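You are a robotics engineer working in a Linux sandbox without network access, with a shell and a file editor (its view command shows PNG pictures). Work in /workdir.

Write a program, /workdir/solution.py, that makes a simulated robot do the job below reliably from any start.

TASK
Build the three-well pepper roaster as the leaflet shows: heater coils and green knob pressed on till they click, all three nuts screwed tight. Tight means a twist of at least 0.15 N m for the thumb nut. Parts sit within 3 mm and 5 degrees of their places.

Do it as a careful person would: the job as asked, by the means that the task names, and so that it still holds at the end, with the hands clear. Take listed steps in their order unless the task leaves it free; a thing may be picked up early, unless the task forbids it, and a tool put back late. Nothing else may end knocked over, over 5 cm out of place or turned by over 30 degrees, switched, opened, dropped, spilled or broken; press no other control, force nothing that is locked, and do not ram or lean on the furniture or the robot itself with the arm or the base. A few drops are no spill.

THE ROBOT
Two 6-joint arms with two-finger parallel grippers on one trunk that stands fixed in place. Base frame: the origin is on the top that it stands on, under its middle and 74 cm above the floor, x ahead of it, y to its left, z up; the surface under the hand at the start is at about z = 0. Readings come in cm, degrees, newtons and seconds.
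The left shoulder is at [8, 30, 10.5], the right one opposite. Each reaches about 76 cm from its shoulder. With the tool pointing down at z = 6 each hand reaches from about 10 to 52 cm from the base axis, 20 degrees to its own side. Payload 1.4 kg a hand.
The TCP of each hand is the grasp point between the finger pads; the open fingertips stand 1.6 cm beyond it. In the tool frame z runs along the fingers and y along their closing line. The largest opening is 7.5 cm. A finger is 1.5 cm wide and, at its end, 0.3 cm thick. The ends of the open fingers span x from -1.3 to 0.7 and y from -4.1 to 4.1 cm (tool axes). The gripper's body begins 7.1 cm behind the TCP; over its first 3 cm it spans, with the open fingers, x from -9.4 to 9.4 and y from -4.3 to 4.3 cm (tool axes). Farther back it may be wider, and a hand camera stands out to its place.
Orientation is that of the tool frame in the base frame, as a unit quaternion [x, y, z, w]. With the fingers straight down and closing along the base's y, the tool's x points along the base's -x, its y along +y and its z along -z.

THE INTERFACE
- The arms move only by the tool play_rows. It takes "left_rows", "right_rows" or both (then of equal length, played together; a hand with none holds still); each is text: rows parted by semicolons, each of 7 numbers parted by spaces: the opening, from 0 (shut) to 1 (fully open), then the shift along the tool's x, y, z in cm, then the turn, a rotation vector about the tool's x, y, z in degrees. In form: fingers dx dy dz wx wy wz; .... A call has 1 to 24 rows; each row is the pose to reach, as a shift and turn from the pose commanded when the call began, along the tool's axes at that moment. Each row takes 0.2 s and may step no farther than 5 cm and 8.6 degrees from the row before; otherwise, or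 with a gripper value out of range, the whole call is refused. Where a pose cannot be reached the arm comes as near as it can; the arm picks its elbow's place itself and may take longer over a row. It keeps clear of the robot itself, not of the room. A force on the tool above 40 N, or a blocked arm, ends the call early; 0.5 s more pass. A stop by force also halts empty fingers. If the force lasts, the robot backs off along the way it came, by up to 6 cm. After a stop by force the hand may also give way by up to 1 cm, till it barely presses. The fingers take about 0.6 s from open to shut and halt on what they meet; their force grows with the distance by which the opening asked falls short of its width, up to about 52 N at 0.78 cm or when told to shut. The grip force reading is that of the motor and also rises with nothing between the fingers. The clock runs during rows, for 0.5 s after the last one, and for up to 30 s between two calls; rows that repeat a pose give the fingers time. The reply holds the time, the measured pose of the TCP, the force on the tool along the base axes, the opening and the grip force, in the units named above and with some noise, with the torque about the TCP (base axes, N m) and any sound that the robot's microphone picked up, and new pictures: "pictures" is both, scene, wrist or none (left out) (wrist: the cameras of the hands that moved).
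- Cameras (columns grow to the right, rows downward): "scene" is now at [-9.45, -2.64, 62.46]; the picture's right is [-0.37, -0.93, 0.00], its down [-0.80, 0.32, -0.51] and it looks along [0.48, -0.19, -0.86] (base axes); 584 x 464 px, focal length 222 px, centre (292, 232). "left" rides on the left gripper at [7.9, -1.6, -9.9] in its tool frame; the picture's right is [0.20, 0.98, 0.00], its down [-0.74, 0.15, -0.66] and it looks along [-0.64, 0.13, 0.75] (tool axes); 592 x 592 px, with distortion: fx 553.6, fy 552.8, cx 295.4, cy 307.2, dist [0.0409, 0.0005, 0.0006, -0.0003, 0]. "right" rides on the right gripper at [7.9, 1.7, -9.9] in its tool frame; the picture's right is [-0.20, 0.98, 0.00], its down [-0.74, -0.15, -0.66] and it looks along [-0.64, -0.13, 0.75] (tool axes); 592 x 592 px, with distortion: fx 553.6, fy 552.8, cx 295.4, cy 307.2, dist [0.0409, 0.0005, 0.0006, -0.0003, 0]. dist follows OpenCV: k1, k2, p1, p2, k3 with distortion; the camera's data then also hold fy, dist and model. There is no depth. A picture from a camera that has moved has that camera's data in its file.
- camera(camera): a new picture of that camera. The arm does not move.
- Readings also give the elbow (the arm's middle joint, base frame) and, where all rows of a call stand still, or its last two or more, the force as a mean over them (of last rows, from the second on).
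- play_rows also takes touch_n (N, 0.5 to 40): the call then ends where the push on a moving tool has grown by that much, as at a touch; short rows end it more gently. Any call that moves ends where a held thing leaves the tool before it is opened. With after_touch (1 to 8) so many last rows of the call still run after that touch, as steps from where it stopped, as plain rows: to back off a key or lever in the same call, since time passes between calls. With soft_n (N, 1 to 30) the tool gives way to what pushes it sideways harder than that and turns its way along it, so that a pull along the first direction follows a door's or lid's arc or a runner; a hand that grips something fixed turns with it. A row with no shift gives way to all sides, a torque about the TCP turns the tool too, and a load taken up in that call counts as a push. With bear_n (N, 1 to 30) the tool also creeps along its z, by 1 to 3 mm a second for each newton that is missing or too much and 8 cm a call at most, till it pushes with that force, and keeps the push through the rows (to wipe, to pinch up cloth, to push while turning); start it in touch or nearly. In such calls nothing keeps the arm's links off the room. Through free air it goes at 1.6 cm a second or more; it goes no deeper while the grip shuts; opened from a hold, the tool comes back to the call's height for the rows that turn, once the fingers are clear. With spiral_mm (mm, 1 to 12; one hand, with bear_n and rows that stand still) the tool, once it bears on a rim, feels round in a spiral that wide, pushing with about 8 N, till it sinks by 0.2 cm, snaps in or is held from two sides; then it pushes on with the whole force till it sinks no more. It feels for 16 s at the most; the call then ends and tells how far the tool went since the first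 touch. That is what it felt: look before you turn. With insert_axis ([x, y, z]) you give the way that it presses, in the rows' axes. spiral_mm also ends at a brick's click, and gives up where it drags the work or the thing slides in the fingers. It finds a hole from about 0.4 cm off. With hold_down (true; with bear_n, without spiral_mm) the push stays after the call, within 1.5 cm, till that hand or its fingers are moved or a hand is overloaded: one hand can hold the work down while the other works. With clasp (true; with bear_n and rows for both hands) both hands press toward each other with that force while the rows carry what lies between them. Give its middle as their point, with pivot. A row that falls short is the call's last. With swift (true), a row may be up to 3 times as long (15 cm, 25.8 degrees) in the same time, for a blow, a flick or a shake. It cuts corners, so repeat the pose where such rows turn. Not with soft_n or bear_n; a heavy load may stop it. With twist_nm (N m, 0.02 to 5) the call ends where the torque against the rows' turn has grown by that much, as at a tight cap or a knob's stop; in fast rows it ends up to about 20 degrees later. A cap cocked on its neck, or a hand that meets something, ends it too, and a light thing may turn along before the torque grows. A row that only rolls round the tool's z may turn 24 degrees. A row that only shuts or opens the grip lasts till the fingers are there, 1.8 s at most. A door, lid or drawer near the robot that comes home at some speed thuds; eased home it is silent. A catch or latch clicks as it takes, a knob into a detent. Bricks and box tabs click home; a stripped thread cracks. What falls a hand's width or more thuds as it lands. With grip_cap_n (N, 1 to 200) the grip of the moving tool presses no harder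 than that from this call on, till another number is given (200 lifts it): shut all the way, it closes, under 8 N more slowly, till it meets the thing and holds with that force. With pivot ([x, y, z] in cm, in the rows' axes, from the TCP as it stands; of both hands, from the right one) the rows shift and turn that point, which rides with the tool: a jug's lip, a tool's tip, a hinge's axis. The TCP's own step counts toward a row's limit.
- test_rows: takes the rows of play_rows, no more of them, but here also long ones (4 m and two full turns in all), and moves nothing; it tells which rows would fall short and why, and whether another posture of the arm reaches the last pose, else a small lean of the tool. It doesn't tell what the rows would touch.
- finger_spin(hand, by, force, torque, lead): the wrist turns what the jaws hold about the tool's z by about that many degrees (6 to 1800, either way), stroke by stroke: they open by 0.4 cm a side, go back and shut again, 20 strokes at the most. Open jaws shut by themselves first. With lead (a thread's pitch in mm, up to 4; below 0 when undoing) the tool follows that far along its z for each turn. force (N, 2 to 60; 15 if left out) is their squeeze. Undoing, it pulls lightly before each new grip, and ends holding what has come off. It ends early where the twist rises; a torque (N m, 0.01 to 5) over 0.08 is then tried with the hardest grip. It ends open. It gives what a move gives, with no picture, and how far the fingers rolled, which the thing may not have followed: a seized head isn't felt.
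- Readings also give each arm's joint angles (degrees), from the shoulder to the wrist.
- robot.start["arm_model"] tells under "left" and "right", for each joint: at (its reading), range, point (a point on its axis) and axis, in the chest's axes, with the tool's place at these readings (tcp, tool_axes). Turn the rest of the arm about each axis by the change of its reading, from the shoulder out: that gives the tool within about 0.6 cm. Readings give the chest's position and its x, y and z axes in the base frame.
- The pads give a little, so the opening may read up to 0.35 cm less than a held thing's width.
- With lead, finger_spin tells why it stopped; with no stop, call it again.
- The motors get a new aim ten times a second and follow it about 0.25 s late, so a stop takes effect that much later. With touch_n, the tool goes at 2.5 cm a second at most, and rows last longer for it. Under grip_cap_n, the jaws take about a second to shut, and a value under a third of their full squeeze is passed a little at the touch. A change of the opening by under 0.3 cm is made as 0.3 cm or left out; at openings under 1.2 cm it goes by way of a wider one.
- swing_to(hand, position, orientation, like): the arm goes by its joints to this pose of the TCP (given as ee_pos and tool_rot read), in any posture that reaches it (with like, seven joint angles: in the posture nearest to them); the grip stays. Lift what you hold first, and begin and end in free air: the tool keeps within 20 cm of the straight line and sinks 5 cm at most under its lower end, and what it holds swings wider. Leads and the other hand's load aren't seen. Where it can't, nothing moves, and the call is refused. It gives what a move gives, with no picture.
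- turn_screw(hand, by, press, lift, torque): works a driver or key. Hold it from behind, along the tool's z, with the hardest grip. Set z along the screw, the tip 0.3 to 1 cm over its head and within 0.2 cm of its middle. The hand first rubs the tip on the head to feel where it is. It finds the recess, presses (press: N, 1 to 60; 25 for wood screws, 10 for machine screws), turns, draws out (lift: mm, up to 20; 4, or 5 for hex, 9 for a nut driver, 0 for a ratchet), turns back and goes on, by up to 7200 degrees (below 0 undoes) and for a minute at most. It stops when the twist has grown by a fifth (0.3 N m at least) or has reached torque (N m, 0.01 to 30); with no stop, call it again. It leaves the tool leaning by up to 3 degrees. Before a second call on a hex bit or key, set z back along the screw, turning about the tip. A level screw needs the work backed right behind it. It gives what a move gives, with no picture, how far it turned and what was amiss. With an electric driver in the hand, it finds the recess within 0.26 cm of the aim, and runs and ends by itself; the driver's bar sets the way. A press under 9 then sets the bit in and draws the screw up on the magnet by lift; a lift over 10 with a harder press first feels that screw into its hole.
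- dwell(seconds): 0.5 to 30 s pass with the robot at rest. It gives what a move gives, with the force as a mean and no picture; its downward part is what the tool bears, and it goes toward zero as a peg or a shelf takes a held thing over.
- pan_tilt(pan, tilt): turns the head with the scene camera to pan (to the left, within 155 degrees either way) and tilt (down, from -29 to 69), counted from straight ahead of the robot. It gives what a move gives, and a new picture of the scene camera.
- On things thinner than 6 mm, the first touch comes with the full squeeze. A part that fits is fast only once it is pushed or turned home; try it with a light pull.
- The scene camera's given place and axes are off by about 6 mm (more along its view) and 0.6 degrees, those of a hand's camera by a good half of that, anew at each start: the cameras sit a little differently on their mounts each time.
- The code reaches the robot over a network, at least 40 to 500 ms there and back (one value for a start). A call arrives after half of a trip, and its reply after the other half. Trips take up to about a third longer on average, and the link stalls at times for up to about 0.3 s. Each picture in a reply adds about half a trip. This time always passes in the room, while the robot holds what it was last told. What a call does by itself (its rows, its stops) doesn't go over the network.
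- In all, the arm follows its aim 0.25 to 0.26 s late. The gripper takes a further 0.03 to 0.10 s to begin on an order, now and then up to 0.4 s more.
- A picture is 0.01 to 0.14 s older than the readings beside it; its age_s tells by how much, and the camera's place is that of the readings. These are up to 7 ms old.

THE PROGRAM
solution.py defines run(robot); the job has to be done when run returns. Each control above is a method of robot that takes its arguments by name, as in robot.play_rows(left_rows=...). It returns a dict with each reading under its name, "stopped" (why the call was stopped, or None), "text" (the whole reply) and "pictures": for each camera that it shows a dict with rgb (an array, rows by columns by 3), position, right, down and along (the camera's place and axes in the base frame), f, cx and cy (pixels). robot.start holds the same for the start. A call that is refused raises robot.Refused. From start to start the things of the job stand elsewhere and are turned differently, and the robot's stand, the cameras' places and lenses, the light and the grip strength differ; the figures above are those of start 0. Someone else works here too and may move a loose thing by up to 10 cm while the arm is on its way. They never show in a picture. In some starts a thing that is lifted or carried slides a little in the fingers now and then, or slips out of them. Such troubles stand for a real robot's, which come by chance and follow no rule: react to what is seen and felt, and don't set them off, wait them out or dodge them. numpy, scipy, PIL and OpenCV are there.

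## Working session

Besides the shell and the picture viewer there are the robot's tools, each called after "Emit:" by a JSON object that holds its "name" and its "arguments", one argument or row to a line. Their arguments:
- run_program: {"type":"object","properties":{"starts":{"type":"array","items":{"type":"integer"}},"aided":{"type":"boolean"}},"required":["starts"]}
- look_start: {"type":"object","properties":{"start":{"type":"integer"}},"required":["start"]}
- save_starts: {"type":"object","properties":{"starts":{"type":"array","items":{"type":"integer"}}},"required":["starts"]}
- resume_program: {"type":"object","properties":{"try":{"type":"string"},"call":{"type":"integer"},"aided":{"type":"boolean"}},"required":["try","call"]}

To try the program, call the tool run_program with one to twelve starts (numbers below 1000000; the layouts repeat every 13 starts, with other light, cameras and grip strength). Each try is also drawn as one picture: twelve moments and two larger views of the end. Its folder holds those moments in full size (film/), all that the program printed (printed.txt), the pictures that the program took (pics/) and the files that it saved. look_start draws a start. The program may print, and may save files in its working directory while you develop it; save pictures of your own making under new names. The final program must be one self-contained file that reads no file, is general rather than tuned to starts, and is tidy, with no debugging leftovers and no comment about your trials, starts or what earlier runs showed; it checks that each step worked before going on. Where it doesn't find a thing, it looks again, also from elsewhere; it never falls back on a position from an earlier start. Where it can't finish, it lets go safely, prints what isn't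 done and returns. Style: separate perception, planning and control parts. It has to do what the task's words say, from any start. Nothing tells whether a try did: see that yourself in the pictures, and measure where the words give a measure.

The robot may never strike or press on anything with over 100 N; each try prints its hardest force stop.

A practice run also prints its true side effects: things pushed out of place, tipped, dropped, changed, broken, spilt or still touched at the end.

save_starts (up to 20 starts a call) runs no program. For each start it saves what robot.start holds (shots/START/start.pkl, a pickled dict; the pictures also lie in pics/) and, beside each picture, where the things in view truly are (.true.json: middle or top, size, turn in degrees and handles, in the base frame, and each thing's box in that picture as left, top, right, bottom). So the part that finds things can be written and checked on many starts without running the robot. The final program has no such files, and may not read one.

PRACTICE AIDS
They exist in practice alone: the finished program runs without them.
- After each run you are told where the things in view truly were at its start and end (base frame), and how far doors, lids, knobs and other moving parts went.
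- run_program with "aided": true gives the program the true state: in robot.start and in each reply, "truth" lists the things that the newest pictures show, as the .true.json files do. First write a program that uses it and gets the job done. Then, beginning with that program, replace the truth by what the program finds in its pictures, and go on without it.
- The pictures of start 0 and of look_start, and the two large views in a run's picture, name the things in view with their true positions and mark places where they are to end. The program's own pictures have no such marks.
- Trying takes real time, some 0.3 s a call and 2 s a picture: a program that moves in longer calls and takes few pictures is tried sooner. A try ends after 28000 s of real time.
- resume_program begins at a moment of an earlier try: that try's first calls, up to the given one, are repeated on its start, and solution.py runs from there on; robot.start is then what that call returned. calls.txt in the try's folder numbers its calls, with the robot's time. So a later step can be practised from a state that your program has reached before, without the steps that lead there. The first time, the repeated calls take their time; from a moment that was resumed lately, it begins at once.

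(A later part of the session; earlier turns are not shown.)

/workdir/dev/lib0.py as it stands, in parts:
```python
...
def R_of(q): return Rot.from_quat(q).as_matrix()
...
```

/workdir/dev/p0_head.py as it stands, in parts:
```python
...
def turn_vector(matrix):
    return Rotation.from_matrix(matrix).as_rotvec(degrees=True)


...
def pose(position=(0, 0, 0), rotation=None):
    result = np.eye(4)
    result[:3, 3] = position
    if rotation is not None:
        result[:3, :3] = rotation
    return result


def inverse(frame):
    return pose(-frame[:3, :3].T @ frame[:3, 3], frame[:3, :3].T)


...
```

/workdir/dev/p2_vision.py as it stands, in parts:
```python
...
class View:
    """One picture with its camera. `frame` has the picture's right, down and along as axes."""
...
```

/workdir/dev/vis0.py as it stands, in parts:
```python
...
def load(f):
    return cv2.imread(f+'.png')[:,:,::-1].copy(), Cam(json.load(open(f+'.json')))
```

View /tmp/m1.png

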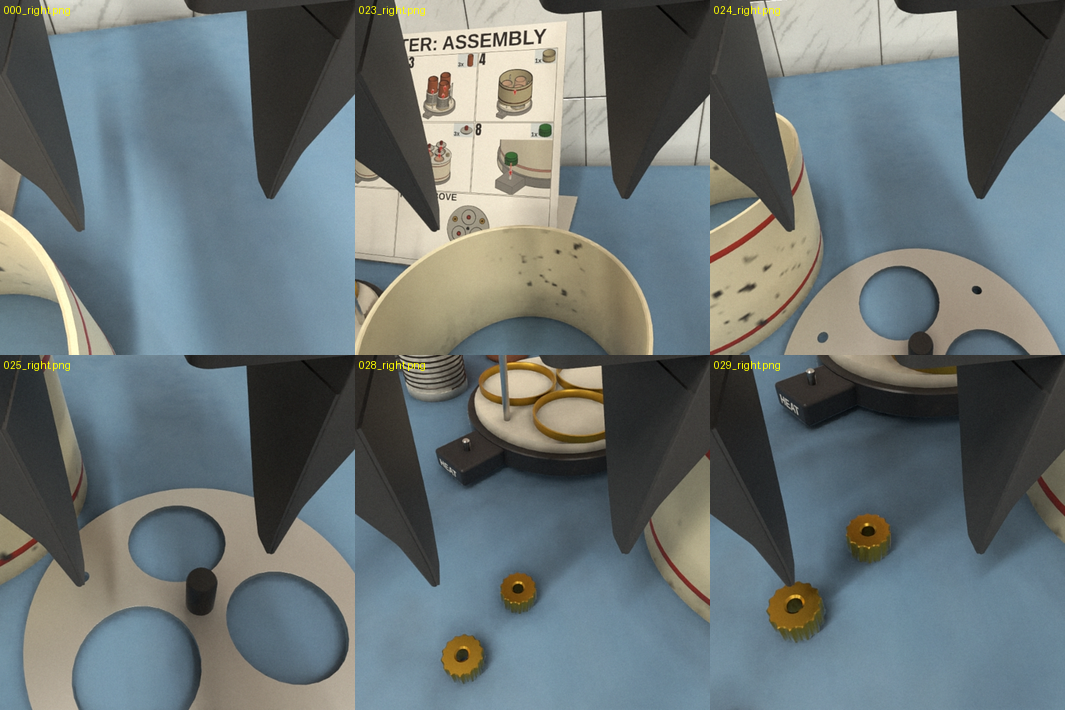

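```bash
cd /workdir/dev; python - <<'EOF'
from geo import *
import pickle,lib0
np.set_printoptions(precision=3,suppress=True,linewidth=200)
log=pickle.load(open('../runs/007_start7/log.pkl','rb'))
for l in log[:14]:
    if not l.get('pics'): continue
    for s in l['pics']:
        if s=='scene': continue
        v=View(l['pics'][s]); r=l['r']; T=pose(r[s+'_ee_pos'],lib0.R_of(r[s+'_tool_rot']))
        M=inverse(T)@v.frame; print(l['tag'],s,M[:3,3],turn_vector(M[:3,:3]),r[s+'_ee_pos'],r[s+'_tool_rot'],l['pics'][s]['position'],l['pics'][s]['along'])
print({k:v for k,v in l['pics'][s].items() if k!='rgb'})
EOF
```

```text
finger left [ 7.837 -1.665 -9.949] [-34.402 -28.029  74.784] [25.36, 41.92, 15.45] [-0.26, 0.966, 0.0, 0.013] [19.17 36.48 25.21] [ 0.509  0.443 -0.738]
finger left [ 7.823 -1.695 -9.922] [-34.428 -27.956  74.78 ] [25.32, 41.91, 15.41] [-0.26, 0.966, -0.001, 0.011] [19.19 36.48 25.18] [ 0.506  0.441 -0.741]
finger left [ 7.832 -1.673 -9.947] [-34.397 -27.946  74.752] [25.26, 41.88, 15.32] [-0.26, 0.966, -0.001, 0.01] [19.13 36.47 25.13] [ 0.504  0.441 -0.743]
finger left [ 7.842 -1.673 -9.943] [-34.417 -28.001  74.709] [25.23, 41.89, 15.31] [-0.26, 0.966, -0.001, 0.009] [19.11 36.48 25.13] [ 0.503  0.441 -0.743]Traceback (most recent call last):
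  File "<stdin>", line 9, in <module>
KeyError: 'right_ee_pos'
```

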